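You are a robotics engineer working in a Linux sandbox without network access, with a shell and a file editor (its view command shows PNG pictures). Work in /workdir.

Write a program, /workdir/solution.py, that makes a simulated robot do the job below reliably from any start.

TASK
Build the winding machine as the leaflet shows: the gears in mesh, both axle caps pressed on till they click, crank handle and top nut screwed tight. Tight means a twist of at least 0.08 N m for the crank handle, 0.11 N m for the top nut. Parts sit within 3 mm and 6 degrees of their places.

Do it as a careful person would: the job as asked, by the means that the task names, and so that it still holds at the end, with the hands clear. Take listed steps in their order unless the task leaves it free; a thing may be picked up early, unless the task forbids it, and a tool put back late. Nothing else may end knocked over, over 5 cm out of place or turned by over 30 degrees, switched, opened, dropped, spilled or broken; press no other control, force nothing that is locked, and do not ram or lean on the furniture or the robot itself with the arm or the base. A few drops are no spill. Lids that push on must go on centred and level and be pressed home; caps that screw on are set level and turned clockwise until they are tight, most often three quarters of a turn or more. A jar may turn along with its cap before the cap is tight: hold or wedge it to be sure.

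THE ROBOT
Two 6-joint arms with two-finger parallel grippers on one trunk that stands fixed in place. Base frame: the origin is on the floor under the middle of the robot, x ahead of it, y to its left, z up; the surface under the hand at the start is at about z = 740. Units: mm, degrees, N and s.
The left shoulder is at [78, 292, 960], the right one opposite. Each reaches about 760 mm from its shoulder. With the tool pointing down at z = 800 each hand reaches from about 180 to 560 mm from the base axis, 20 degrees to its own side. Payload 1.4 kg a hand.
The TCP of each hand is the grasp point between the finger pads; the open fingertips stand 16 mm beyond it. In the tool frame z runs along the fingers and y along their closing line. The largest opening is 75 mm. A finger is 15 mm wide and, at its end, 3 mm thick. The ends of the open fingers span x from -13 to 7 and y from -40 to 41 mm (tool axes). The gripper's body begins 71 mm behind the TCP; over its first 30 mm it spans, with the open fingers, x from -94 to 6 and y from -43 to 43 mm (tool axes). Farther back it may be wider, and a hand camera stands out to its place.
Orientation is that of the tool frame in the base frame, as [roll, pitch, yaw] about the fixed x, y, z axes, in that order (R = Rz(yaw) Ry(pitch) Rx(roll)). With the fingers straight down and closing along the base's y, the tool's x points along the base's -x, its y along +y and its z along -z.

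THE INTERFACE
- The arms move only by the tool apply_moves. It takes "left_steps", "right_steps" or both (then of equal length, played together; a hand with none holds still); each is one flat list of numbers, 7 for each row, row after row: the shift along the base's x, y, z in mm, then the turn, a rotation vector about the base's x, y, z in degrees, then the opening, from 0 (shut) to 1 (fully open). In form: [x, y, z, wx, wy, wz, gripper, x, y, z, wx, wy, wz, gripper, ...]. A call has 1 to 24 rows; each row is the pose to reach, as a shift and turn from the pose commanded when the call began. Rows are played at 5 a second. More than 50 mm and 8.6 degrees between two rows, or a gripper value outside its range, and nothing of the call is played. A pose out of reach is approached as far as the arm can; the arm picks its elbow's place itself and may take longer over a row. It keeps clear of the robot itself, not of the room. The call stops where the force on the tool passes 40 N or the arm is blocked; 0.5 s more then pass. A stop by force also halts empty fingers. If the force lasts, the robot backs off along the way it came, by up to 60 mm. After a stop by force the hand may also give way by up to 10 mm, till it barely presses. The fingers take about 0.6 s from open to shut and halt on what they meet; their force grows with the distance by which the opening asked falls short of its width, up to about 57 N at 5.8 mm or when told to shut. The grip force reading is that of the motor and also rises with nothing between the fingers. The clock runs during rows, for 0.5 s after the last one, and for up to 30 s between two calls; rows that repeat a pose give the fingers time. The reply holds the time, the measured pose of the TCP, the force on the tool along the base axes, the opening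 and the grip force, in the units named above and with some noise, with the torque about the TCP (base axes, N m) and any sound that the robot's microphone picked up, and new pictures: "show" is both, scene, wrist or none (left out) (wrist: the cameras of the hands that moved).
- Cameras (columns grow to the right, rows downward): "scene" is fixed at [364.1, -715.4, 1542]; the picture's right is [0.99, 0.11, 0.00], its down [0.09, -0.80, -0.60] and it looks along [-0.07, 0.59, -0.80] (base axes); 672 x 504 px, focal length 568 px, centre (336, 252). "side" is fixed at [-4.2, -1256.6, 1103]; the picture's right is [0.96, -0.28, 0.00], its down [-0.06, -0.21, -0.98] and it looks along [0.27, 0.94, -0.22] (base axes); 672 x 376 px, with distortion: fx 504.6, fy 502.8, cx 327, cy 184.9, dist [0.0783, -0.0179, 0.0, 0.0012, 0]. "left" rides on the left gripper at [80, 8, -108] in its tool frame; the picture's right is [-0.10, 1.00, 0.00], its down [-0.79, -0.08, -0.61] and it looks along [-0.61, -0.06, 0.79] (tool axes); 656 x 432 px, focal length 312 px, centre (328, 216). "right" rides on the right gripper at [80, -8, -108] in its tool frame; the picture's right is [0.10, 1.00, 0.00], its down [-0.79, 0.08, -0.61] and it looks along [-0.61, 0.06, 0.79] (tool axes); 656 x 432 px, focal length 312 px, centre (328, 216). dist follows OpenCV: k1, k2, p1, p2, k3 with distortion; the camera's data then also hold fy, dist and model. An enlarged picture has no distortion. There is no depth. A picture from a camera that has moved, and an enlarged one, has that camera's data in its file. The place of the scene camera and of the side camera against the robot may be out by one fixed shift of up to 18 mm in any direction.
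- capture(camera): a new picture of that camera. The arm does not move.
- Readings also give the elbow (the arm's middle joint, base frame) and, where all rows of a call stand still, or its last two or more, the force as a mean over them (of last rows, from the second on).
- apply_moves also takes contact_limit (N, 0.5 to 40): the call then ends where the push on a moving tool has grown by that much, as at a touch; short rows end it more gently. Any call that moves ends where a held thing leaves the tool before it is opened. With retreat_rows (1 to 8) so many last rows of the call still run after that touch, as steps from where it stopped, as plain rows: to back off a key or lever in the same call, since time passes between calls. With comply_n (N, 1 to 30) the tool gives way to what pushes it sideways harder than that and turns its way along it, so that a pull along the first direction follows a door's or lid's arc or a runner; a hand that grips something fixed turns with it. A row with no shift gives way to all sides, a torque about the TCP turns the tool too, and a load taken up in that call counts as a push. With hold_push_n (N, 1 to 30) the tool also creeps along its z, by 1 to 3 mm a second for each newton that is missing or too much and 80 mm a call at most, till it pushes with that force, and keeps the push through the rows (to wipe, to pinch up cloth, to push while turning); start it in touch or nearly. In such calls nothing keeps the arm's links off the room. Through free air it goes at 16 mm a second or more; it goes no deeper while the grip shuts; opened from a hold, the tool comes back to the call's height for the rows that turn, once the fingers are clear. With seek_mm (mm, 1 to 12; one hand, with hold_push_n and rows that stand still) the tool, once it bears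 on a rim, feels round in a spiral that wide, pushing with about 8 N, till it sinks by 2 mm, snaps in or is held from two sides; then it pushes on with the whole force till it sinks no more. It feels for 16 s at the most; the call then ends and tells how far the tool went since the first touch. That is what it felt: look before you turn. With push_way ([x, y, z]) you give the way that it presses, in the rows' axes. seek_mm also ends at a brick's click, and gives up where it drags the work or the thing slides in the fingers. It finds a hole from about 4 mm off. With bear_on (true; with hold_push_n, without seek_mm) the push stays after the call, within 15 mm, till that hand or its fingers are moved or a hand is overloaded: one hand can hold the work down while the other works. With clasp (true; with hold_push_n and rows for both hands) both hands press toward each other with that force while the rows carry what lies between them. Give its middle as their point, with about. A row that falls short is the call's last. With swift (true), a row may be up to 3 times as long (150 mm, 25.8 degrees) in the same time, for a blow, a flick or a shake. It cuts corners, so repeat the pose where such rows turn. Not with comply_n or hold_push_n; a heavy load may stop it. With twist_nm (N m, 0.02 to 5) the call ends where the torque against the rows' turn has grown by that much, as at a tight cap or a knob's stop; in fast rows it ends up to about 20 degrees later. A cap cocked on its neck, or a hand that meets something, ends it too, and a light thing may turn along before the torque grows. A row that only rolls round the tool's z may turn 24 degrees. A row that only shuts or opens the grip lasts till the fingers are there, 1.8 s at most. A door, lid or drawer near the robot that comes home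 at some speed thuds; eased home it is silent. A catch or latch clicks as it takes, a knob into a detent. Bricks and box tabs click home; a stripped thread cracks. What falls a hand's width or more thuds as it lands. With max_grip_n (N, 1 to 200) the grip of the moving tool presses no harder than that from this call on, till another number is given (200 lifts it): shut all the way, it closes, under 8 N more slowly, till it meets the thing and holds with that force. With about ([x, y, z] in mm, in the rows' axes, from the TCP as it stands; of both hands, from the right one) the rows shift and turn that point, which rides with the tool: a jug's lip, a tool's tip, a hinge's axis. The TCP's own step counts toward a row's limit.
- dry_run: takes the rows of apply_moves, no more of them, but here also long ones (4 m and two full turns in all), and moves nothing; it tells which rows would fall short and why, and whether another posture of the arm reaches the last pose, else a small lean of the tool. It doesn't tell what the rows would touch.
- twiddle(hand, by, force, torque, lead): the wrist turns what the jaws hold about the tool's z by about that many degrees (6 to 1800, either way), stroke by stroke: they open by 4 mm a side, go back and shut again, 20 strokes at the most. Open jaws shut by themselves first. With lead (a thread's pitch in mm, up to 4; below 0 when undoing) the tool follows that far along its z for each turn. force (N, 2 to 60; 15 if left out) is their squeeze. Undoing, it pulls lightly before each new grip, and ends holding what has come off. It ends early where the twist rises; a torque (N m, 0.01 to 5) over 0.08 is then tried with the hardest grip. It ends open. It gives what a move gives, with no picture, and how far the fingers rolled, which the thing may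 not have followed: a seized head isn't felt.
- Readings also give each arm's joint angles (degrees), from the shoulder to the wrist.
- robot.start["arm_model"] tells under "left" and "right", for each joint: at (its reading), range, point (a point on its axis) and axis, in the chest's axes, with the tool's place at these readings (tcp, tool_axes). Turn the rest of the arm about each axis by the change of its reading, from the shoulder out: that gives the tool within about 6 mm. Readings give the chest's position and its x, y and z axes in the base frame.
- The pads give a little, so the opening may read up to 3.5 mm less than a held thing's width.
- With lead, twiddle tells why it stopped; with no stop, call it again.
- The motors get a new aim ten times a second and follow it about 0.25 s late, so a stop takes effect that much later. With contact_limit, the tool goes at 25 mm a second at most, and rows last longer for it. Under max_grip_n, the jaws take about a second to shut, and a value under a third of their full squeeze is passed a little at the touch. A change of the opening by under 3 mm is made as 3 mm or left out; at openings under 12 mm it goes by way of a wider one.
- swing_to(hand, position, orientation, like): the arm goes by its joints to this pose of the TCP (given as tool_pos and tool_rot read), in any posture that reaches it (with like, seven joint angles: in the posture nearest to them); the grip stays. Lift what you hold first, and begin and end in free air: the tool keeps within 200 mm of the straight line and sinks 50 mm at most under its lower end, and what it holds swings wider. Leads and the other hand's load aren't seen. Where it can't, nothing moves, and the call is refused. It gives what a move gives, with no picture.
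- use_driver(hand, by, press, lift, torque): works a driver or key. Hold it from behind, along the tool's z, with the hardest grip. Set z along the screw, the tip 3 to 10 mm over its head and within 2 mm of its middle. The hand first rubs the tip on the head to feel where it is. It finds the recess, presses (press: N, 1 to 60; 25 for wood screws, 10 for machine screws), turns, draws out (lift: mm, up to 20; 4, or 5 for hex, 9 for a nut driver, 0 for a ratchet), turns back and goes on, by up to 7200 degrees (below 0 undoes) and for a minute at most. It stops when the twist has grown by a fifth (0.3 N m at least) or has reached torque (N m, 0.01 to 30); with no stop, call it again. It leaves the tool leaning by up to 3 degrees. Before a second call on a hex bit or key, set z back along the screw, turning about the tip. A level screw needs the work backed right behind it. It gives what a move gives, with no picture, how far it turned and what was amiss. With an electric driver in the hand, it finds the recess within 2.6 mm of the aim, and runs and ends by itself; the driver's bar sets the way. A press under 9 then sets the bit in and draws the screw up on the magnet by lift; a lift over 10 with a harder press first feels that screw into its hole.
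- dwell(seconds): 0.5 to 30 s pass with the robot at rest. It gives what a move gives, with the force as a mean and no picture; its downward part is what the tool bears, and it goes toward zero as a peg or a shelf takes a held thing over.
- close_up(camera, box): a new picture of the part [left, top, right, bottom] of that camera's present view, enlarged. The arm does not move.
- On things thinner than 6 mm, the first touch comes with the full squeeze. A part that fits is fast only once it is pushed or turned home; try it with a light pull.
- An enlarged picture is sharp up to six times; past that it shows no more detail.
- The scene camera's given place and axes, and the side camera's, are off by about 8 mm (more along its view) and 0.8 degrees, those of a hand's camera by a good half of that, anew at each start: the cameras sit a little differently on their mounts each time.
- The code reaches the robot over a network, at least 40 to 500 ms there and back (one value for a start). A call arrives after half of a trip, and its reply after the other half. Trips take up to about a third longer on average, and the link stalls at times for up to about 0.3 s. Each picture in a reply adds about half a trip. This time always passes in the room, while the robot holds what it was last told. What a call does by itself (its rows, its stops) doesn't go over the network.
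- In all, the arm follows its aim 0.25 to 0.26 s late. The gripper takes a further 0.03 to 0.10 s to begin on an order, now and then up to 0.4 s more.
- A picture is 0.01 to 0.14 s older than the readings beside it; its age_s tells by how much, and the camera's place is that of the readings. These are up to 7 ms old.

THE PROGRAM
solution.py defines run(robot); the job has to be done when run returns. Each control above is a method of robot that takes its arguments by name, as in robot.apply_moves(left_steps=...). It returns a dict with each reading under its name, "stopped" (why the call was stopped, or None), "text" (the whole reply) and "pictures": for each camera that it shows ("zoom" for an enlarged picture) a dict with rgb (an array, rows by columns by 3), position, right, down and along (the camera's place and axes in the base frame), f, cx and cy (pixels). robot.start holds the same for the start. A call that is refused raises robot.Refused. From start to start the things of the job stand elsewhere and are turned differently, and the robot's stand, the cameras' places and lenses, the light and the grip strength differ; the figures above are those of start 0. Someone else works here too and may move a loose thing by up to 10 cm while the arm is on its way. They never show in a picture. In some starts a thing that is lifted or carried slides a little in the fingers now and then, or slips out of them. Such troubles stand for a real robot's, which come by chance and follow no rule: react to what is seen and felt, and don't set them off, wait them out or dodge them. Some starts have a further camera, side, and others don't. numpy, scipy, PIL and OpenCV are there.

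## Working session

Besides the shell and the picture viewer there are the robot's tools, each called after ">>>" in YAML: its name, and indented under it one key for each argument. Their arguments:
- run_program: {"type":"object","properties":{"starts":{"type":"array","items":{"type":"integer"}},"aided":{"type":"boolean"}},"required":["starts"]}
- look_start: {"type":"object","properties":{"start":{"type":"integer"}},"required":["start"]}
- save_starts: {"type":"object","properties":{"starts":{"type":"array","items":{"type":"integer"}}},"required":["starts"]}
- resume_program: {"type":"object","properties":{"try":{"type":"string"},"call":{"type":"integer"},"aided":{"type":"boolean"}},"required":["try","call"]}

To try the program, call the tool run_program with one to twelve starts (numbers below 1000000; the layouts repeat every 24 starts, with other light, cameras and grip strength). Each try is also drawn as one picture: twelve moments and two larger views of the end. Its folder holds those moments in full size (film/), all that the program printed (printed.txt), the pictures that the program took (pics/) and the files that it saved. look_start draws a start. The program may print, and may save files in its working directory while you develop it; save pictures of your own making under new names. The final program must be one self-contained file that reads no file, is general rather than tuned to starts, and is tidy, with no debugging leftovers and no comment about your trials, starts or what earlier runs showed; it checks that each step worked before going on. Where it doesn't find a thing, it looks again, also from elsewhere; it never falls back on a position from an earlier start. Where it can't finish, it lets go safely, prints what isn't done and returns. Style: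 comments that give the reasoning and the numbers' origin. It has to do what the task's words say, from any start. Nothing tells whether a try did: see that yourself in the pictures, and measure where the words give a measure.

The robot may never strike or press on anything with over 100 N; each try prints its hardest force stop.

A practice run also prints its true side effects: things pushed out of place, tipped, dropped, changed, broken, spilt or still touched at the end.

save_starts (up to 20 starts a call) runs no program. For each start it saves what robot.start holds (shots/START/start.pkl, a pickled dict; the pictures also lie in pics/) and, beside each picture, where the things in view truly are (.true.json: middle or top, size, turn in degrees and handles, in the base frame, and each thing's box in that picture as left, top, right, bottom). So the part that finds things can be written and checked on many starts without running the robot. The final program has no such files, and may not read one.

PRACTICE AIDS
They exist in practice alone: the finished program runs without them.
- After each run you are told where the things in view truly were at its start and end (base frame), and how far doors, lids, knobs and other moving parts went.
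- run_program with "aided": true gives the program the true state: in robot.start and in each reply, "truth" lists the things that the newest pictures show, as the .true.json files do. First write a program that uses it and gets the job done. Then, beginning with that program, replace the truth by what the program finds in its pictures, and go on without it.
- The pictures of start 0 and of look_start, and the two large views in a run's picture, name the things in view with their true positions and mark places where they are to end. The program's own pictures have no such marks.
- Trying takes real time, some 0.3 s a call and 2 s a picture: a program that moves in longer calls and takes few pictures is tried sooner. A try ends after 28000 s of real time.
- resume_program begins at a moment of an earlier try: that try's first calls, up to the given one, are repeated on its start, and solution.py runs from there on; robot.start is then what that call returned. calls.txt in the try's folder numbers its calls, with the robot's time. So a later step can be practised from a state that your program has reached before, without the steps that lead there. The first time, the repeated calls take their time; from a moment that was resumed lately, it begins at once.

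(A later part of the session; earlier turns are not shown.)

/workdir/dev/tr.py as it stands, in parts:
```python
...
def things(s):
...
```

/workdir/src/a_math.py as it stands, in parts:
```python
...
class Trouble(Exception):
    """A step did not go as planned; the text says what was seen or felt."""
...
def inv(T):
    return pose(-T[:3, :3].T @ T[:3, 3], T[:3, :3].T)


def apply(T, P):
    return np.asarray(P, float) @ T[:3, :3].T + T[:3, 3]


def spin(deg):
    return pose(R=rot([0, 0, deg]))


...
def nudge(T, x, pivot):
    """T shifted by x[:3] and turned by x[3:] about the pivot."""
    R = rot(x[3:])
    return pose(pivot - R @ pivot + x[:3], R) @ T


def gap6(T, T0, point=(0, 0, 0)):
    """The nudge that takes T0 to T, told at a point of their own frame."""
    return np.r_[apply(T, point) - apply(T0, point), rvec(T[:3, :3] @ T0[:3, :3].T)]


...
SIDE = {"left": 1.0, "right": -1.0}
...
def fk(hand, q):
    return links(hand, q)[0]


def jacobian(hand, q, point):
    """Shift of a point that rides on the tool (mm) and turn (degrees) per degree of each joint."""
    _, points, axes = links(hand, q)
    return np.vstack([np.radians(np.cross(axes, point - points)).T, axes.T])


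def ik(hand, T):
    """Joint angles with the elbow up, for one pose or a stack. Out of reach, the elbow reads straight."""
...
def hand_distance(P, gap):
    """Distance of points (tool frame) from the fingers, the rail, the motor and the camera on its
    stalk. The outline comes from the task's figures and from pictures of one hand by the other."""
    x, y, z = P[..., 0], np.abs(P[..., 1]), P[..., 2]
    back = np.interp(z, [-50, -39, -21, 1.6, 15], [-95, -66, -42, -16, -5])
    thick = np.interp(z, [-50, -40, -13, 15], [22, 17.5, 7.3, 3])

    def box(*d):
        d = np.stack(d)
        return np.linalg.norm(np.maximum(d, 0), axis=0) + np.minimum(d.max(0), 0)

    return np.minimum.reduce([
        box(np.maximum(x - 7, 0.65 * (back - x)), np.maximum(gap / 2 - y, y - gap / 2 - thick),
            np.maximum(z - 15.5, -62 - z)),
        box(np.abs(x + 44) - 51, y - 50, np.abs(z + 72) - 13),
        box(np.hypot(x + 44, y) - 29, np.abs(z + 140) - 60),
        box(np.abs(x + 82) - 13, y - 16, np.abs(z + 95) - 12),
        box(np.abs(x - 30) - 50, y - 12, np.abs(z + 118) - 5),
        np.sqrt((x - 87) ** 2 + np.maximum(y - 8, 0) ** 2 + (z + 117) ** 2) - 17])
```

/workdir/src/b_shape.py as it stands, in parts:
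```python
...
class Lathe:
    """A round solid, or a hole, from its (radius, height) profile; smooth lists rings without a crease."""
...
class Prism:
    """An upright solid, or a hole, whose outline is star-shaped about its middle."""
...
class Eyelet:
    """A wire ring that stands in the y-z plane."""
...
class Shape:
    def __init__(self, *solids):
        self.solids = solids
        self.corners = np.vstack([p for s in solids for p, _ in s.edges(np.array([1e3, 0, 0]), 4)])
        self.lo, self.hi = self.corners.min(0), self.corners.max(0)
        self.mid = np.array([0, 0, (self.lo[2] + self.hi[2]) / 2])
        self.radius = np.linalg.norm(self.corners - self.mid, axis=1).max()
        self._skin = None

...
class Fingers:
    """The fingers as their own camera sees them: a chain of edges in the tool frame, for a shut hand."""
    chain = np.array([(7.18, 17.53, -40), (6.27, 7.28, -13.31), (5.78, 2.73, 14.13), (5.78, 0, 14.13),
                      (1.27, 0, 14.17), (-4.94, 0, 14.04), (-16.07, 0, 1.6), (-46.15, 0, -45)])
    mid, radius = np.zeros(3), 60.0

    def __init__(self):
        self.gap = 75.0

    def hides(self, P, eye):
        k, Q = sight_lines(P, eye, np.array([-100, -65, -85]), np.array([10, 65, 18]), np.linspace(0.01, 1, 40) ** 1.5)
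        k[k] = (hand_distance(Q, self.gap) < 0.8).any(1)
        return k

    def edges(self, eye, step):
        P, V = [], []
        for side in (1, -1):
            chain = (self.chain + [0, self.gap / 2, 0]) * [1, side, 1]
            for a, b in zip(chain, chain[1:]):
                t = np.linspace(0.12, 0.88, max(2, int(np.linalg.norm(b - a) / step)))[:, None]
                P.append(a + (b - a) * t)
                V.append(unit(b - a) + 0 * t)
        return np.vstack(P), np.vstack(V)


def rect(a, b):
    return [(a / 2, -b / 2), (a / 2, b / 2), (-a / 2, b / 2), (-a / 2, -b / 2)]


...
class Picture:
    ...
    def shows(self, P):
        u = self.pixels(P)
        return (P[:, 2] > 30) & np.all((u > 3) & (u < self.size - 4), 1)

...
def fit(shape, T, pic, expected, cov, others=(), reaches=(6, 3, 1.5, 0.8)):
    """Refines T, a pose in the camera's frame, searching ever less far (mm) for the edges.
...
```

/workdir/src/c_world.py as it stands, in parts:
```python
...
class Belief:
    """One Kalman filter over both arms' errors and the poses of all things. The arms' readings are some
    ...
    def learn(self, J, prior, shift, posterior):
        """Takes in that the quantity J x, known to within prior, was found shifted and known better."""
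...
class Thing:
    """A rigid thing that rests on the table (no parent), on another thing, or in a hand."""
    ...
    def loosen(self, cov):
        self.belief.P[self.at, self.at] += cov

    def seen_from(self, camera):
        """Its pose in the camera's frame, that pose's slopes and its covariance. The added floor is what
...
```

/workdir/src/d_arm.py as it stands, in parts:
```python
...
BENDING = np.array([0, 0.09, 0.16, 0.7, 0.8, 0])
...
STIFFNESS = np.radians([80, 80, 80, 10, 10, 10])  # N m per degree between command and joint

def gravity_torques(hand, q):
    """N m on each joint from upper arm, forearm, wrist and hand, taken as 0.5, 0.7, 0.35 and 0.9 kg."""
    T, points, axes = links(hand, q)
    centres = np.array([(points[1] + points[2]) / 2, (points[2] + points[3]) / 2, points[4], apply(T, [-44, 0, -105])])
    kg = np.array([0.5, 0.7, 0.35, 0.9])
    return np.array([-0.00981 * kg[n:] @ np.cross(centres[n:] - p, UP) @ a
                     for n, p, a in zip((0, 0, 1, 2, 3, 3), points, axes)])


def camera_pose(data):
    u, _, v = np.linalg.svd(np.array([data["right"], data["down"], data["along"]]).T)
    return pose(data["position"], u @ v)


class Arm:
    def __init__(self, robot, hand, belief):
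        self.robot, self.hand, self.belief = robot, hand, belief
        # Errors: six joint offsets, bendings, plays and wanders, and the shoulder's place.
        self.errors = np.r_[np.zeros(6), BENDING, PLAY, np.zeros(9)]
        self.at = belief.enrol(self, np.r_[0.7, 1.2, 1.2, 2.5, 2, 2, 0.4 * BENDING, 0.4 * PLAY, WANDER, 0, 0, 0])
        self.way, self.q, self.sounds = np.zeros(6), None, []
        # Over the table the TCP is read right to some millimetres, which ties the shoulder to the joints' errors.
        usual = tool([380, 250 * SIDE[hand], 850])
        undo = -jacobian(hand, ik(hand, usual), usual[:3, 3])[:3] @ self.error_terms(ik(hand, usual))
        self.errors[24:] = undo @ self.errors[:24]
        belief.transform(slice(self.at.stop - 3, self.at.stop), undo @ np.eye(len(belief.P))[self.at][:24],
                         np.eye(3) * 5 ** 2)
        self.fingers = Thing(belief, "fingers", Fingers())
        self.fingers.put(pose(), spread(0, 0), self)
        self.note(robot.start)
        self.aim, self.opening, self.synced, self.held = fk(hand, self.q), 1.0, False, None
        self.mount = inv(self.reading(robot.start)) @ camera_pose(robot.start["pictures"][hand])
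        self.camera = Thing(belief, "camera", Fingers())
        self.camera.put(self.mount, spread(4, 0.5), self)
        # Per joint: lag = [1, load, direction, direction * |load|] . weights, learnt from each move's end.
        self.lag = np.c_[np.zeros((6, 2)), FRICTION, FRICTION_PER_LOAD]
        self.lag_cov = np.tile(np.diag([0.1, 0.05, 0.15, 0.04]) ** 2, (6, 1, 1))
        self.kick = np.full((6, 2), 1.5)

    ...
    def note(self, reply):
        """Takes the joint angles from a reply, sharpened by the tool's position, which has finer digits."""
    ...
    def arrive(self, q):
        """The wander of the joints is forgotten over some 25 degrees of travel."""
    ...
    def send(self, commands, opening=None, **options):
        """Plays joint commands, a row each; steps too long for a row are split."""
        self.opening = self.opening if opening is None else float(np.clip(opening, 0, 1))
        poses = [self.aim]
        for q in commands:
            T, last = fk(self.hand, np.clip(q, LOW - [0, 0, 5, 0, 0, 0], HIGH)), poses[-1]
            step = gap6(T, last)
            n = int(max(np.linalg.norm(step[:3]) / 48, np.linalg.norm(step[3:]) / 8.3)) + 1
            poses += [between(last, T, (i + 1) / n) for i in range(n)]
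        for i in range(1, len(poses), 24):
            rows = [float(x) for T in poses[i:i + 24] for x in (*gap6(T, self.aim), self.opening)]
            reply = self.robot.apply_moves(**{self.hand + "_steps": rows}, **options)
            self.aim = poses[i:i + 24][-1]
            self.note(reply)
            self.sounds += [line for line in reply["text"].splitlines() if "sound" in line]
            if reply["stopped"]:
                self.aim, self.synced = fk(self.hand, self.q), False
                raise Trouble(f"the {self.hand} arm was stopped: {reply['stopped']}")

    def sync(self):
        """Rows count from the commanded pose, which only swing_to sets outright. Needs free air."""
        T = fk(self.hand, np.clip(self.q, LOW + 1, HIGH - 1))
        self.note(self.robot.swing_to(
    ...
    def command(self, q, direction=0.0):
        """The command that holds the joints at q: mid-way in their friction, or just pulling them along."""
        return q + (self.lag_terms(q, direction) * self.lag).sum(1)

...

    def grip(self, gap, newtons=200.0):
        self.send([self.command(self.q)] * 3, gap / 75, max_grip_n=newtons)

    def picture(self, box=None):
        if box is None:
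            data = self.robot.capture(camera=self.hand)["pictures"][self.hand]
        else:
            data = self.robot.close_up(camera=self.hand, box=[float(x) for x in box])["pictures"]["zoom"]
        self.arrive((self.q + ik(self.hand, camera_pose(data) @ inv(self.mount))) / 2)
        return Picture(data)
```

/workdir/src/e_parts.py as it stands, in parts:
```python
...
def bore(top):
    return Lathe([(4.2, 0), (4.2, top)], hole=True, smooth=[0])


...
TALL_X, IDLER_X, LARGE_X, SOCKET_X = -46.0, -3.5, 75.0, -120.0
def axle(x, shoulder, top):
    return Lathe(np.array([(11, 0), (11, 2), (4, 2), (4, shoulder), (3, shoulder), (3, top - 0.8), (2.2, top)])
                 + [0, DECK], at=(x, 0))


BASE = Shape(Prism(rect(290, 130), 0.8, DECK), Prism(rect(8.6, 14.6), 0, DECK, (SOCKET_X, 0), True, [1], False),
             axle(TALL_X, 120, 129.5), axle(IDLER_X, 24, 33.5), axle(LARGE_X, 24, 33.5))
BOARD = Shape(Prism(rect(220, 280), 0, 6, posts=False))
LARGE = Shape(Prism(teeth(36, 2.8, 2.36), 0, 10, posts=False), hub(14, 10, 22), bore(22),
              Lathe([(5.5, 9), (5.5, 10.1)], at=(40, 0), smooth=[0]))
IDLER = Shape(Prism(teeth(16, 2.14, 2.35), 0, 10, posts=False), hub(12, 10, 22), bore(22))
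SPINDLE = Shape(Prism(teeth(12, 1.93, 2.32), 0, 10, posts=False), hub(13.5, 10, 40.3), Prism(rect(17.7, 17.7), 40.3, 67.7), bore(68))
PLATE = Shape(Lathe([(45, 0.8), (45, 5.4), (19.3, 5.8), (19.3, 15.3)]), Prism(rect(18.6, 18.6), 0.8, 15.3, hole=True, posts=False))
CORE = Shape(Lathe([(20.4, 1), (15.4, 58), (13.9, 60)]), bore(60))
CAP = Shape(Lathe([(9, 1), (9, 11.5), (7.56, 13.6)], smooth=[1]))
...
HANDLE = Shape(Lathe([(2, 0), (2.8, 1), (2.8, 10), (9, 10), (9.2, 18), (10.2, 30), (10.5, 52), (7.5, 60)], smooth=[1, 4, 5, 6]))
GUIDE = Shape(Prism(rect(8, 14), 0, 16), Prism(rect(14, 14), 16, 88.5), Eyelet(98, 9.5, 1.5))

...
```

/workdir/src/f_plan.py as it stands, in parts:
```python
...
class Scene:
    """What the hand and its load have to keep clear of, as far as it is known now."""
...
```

View /workdir/v/m.jpg

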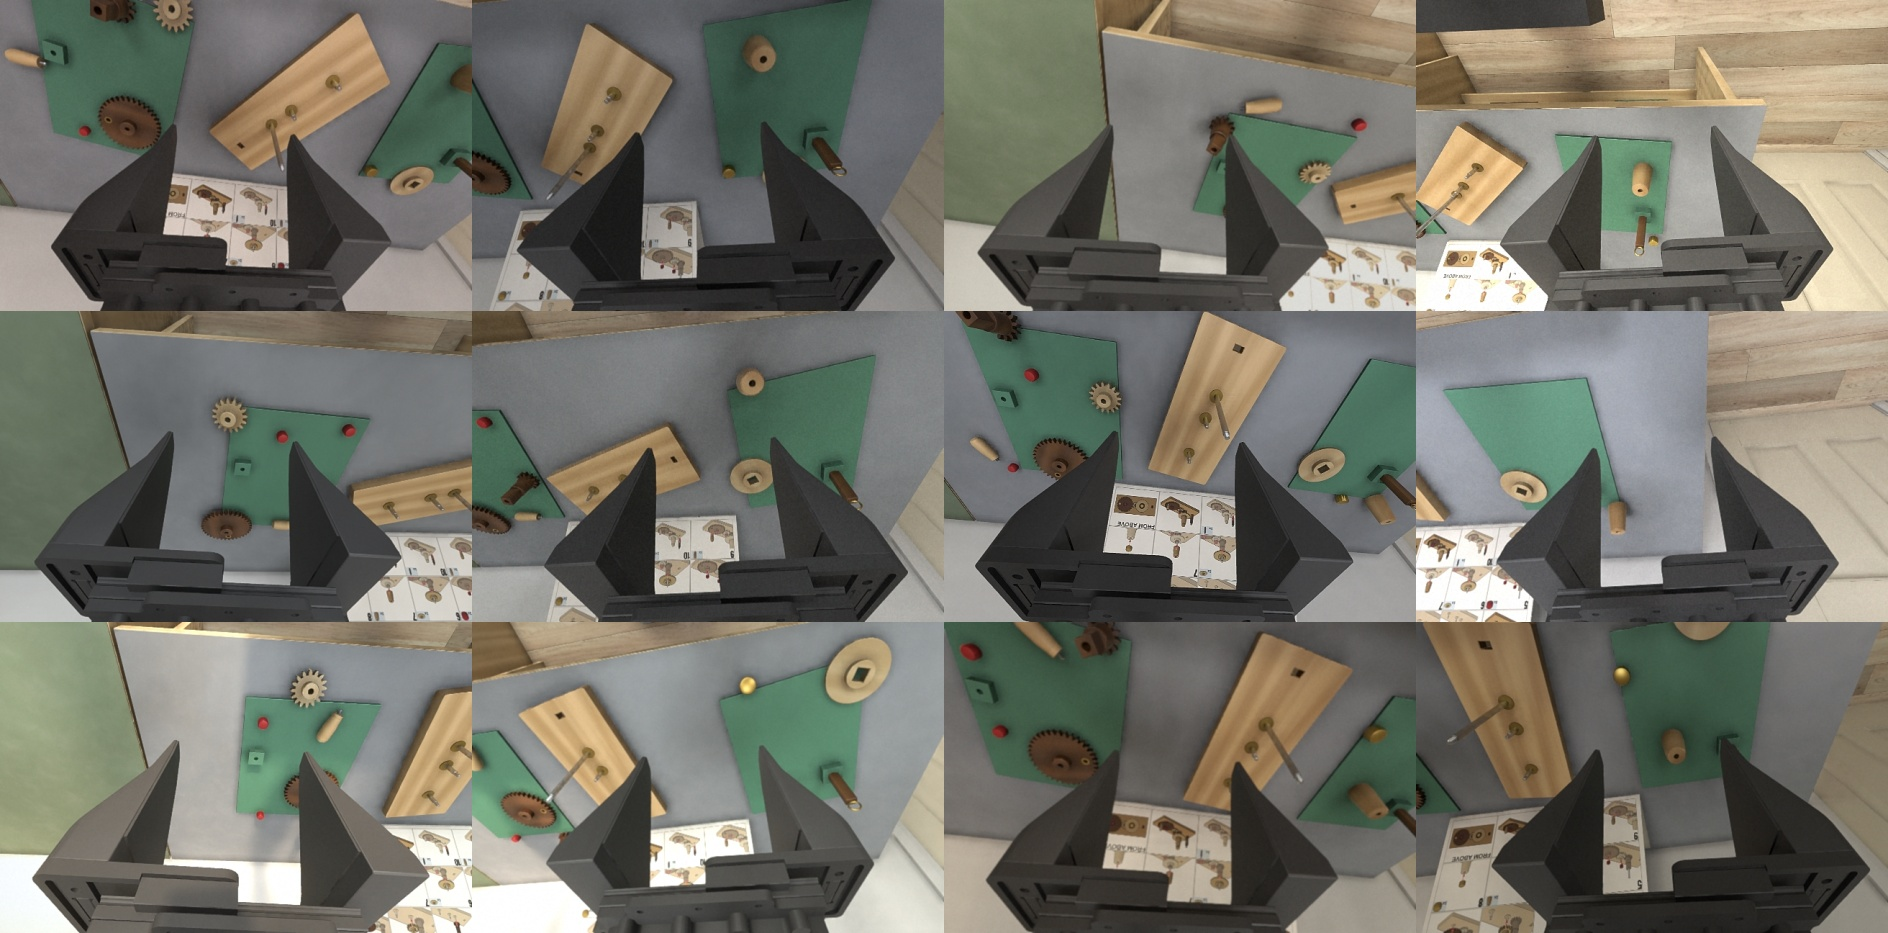

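```bash
cd /workdir; python3 - <<'E'
import re
s=open('src/e_parts.py').read()
s=s[:s.index('PLATE = Shape')]+'''PLATE = Shape(Lathe([(45, 0.6), (45, 5.5), (19.35, 5.8), (19.35, 15.5)]),
              Prism(rect(18.7, 18.7), 0.6, 15.5, hole=True, posts=False))
CORE = Shape(Lathe([(18.4, 0.3), (19.7, 1.2), (15.45, 57.9), (13.85, 59.7)]), Lathe([(4.95, 50), (4.95, 59.7)], hole=True, smooth=[0]),
             Prism(rect(20.5, 20.5), 0.3, 1.5, hole=True, rims=[0], posts=False),
             Prism(rect(18.35, 18.35), 1.5, 14, hole=True, rims=[0], posts=False))
CAP = Shape(Lathe([(9, 1), (9, 11.5), (7.56, 13.6)], smooth=[1]))
NUT = Shape(Lathe([(11, 0.2), (12.75, 2), (12.75, 13.5), (11.7, 16.3)], smooth=[2]), Lathe([(3.1, 0.2), (3.1, 12)], hole=True, smooth=[1]))
HANDLE = Shape(Lathe([(2, 0), (2.8, 1), (2.8, 10), (9, 10), (9.2, 18), (10.2, 30), (10.5, 52), (7.5, 60)], smooth=[1, 4, 5, 6]))
GUIDE = Shape(Prism(rect(8, 14), 0, 16), Prism(rect(14, 14), 16, 88.5), Eyelet(98, 9.5, 1.5))

KIT = {"base": BASE, "right board": BOARD, "left board": BOARD, "spindle gear": SPINDLE, "idler gear": IDLER,
       "large gear": LARGE, "first cap": CAP, "second cap": CAP, "yarn plate": PLATE, "winding core": CORE,
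       "top nut": NUT, "crank handle": HANDLE, "yarn guide": GUIDE}

# Where the fingers may take a part: height on its axis, width there, and whether that is across flats.
GRIPS = {LARGE: [(20, 28, False)], IDLER: [(20, 24, False)], SPINDLE: [(62, 17.7, True), (28, 27, False)],
         PLATE: [(15, 38.7, False)], CORE: [(48, 33, False), (32, 35, False)], CAP: [(10.5, 18, False)],
         NUT: [(11, 25.5, False)], HANDLE: [(46, 21, False), (38, 21, False)],
         GUIDE: [(72, 14, True), (55, 14, True)]}
'''
open('src/e_parts.py','w').write(s)
s=open('src/a_math.py').read()
s=s.replace("np.maximum(z - 15.5, -62 - z)),\n        box(np.abs(x + 44) - 51, y - 50, np.abs(z + 72) - 13),",
"np.maximum(z - 15.5, -72 - z)),\n        box(np.abs(x + 44) - 51, y - 48, np.abs(z + 79) - 9),\n        box(np.abs(x + 44) - 44, y - 48, np.abs(z + 66) - 8, 6 - np.abs(x + 44) + 0 * z - 60),")
s=s.replace("\n        box(np.abs(x + 44) - 44, y - 48, np.abs(z + 66) - 8, 6 - np.abs(x + 44) + 0 * z - 60),","")
open('src/a_math.py','w').write(s)
s=open('src/d_arm.py').read()
s=s[:s.index('    def grip(self')]+'''    def grip(self, gap, newtons=200.0):
        """A row that does nothing else lasts until the fingers have arrived."""
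        self.opening = float(np.clip(gap / 75, 0, 1))
        self.heed(self.robot.apply_moves(**{self.hand + "_steps": [0.0] * 6 + [self.opening]}, max_grip_n=newtons))

    def strain(self, deg=0.25):
        """Contact bends the arm behind its motors by an amount that no reading shows."""
        at = slice(self.at.start + 18, self.at.start + 24)
        self.belief.P[at, at] += np.diag((deg * np.array([0.5, 0.5, 0.7, 1, 1, 1])) ** 2)

    def push(self, q, point, newtons, rows=4):
        """Presses down at a point of the tool, which at the joint angles q just bears on the work. Each joint
        is led by what that force would bend it, so that the point neither slides nor tips."""
        torque = jacobian(self.hand, q, apply(fk(self.hand, q), point))[2] * -np.degrees(1) / 1000
        lead = torque * (1 / STIFFNESS + BENDING)
        hold = self.command(q, np.clip(torque / 0.05, -1, 1))
        self.send([hold + lead * n for n in np.linspace(self.pushing, newtons, rows + 1)[1:]]
                  + [hold + lead * newtons if newtons else self.command(q)])
        self.pushing = newtons

    def picture(self, box=(0, 0, 656, 432)):
        data = self.robot.close_up(camera=self.hand, box=[float(x) for x in box])["pictures"]["zoom"]
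        self.arrive((self.q + ik(self.hand, camera_pose(data) @ inv(self.mount))) / 2)
        return Picture(data)
'''
s=s.replace('''            self.aim = poses[i:i + 24][-1]
            self.note(reply)
            self.sounds += [line for line in reply["text"].splitlines() if "sound" in line]
            if reply["stopped"]:
                self.aim, self.synced = fk(self.hand, self.q), False
                raise Trouble(f"the {self.hand} arm was stopped: {reply['stopped']}")
''','''            self.aim = poses[i:i + 24][-1]
            self.heed(reply)

    def heed(self, reply):
        self.note(reply)
        self.sounds += [line for line in reply["text"].splitlines() if "sound" in line]
        if reply["stopped"]:
            self.aim, self.synced, self.pushing = fk(self.hand, self.q), False, 0.0
            raise Stopped(f"the {self.hand} arm was {reply['stopped']}")
''').replace("self.way, self.q, self.sounds = np.zeros(6), None, []","self.way, self.q, self.sounds, self.pushing = np.zeros(6), None, [], 0.0")
s=s.replace("def gravity_torques","class Stopped(Trouble):\n    \"\"\"The robot ended a move by itself.\"\"\"\n\n\ndef gravity_torques")
open('src/d_arm.py','w').write(s)
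E
cat > src/g_sight.py <<'E'
from f_plan import *

# ---------------------------------------------------------------- following known things with the hands' cameras

FOUND = 0.42  # share of a shape's edges that a picture must show; fits in a wrong place stay near 0.25


class Sight:
    def __init__(self, robot):
        self.robot, self.belief = robot, Belief()
        self.arms = {hand: Arm(robot, hand, self.belief) for hand in SIDE}
        self.things = {name: Thing(self.belief, name, shape) for name, shape in KIT.items()}
        self.base, self.wall = self.things["base"], None
        lens = robot.start["pictures"]["left"]
        self.focal, self.frame = lens["f"], np.array(lens["rgb"].shape[1::-1], float)

    def scene(self, *skip):
        return Scene(self.things.values(), self.wall, skip)

    def zoom(self, arm, points, margin=6.0):
        """A picture enlarged as far as it still shows these points with a margin in mm."""
        P = apply(inv(arm.camera.pose), points)
        P[:, 2] = np.maximum(P[:, 2], 30)
        u, border = self.frame / 2 + self.focal * P[:, :2] / P[:, 2:], margin * self.focal / P[:, 2].mean()
        lo, hi = np.clip(u.min(0) - border, 0, self.frame), np.clip(u.max(0) + border, 0, self.frame)
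        half = np.clip(((hi - lo) / self.frame).max(), 1 / 6, 1) * self.frame / 2
        mid = np.clip((lo + hi) / 2, half, self.frame - half)
        return arm.picture(np.clip(np.r_[mid - half, mid + half], 0, np.tile(self.frame, 2)))

    def hiders(self, arm, thing):
        """What may stand between this arm's camera and the thing, with poses in the camera's frame."""
        if thing is arm.fingers:
            return []
        back = inv(arm.camera.pose)
        others = [a.fingers for a in self.arms.values()] + list(self.things.values())
        return [(o.shape, back @ o.pose) for o in others if o.known and o is not thing and o.shape is not BOARD]

    def match(self, arm, pic, thing):
        """Fits the thing from where it is expected and, the more it is in doubt, from more places around."""
        T0, J, S = thing.seen_from(arm.camera)
        shape, others = thing.shape, self.hiders(arm, thing)
        mid, axis = apply(T0, shape.mid), T0[:3, 2]
        level = np.eye(3) - np.outer(axis, axis) * (shape.period == 0)
        doubt = (np.sqrt(np.linalg.eigvalsh(S[:3, :3])[-1])
                 + np.radians(np.sqrt(np.linalg.eigvalsh(level @ S[3:, 3:] @ level)[-1])) * shape.radius * 0.6)
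        random, root = np.random.default_rng(0), np.linalg.cholesky(S)
        starts = [T0] + [nudge(T0, root @ random.normal(size=6), mid) for _ in range(int(min(doubt / 1.2, 14)))]
        if shape.period and axis @ S[3:, 3:] @ axis > (shape.period / 5) ** 2:
            starts += [T0 @ spin(shape.period * share) for share in np.arange(-2, 4) / 6 if share]
        coarse = [mm for mm in (12, 7, 4, 2.5) if mm < max(2.6, 3.5 * doubt)]
        fits = sorted((fit(shape, T, pic, T0, S, others, coarse) for T in starts), key=lambda f: -f[1] * min(f[3], 40))
        T, score, C, count = max((fit(shape, f[0], pic, T0, S, others, (1.5, 0.8, 0.5)) for f in fits[:2]),
                                 key=lambda f: f[1] * min(f[3], 40))
        return score * min(count / 40, 1), (J, S, gap6(T, T0, shape.mid), C)

    def measure(self, arm, pic, thing, moved=None):
        """Learns from the picture where the thing is, and tells whether it was there. With moved (a
        covariance) it also tries whether the thing has shifted by about that much since it was last seen."""
        score, found = self.match(arm, pic, thing)
        if moved is not None:
            thing.loosen(moved)
            again = self.match(arm, pic, thing)
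            if again[0] > max(score + 0.05, FOUND):
                score, found = again
            else:
                thing.loosen(-moved)
        if score > FOUND:
            self.belief.learn(*found)
        return score > FOUND

    def look(self, arm, thing, moved=None, points=None):
        margin = 6 + 2 * np.sqrt(thing.seen_from(arm.camera)[2][:2, :2].trace())
        pic = self.zoom(arm, apply(thing.pose, thing.shape.corners) if points is None else points, margin)
        return self.measure(arm, pic, thing, moved)
E
python3 - <<'E'
s=open('/workdir/src/b_shape.py').read()
s=s.replace("""    def __init__(self, *solids):
        self.solids = solids
""","""    \"\"\"Solids and holes about one axis. It looks the same after a turn by period (0: after any turn).\"\"\"

    def __init__(self, *solids, period=0):
        self.solids, self.period = solids, period
""").replace("mid, radius = np.zeros(3), 60.0","mid, radius, period = np.zeros(3), 60.0, 360")
open('/workdir/src/b_shape.py','w').write(s)
s=open('/workdir/src/e_parts.py').read()
s=s.replace("axle(LARGE_X, 24, 33.5))","axle(LARGE_X, 24, 33.5), period=360)").replace("posts=False))\nLARGE","posts=False), period=180)\nLARGE")
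s=s.replace("at=(40, 0), smooth=[0]))","at=(40, 0), smooth=[0]), period=10)").replace("bore(22))\nSPINDLE","bore(22), period=22.5)\nSPINDLE").replace("bore(68))","bore(68), period=90)")
s=s.replace("hole=True, posts=False))\nCORE","hole=True, posts=False), period=90)\nCORE").replace("Eyelet(98, 9.5, 1.5))","Eyelet(98, 9.5, 1.5), period=180)")
open('/workdir/src/e_parts.py','w').write(s)
E
grep -n "period" src/e_parts.py | cut -c1-60; sed -n '/def hand_distance/,$p' src/a_math.py
```

```text
32:             axle(TALL_X, 120, 129.5), axle(IDLER_X, 24, 
33:BOARD = Shape(Prism(rect(220, 280), 0, 6, posts=False), p
35:              Lathe([(5.5, 9), (5.5, 10.1)], at=(40, 0), 
36:IDLER = Shape(Prism(teeth(16, 2.14, 2.35), 0, 10, posts=F
37:SPINDLE = Shape(Prism(teeth(12, 1.93, 2.32), 0, 10, posts
39:              Prism(rect(18.7, 18.7), 0.6, 15.5, hole=Tru
46:GUIDE = Shape(Prism(rect(8, 14), 0, 16), Prism(rect(14, 1
def hand_distance(P, gap):
    """Distance of points (tool frame) from the fingers, the rail, the motor and the camera on its
    stalk. The outline comes from the task's figures and from pictures of one hand by the other."""
    x, y, z = P[..., 0], np.abs(P[..., 1]), P[..., 2]
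    back = np.interp(z, [-50, -39, -21, 1.6, 15], [-95, -66, -42, -16, -5])
    thick = np.interp(z, [-50, -40, -13, 15], [22, 17.5, 7.3, 3])

    def box(*d):
        d = np.stack(d)
        return np.linalg.norm(np.maximum(d, 0), axis=0) + np.minimum(d.max(0), 0)

    return np.minimum.reduce([
        box(np.maximum(x - 7, 0.65 * (back - x)), np.maximum(gap / 2 - y, y - gap / 2 - thick),
            np.maximum(z - 15.5, -72 - z)),
        box(np.abs(x + 44) - 51, y - 48, np.abs(z + 79) - 9),
        box(np.hypot(x + 44, y) - 29, np.abs(z + 140) - 60),
        box(np.abs(x + 82) - 13, y - 16, np.abs(z + 95) - 12),
        box(np.abs(x - 30) - 50, y - 12, np.abs(z + 118) - 5),
        np.sqrt((x - 87) ** 2 + np.maximum(y - 8, 0) ** 2 + (z + 117) ** 2) - 17])
```

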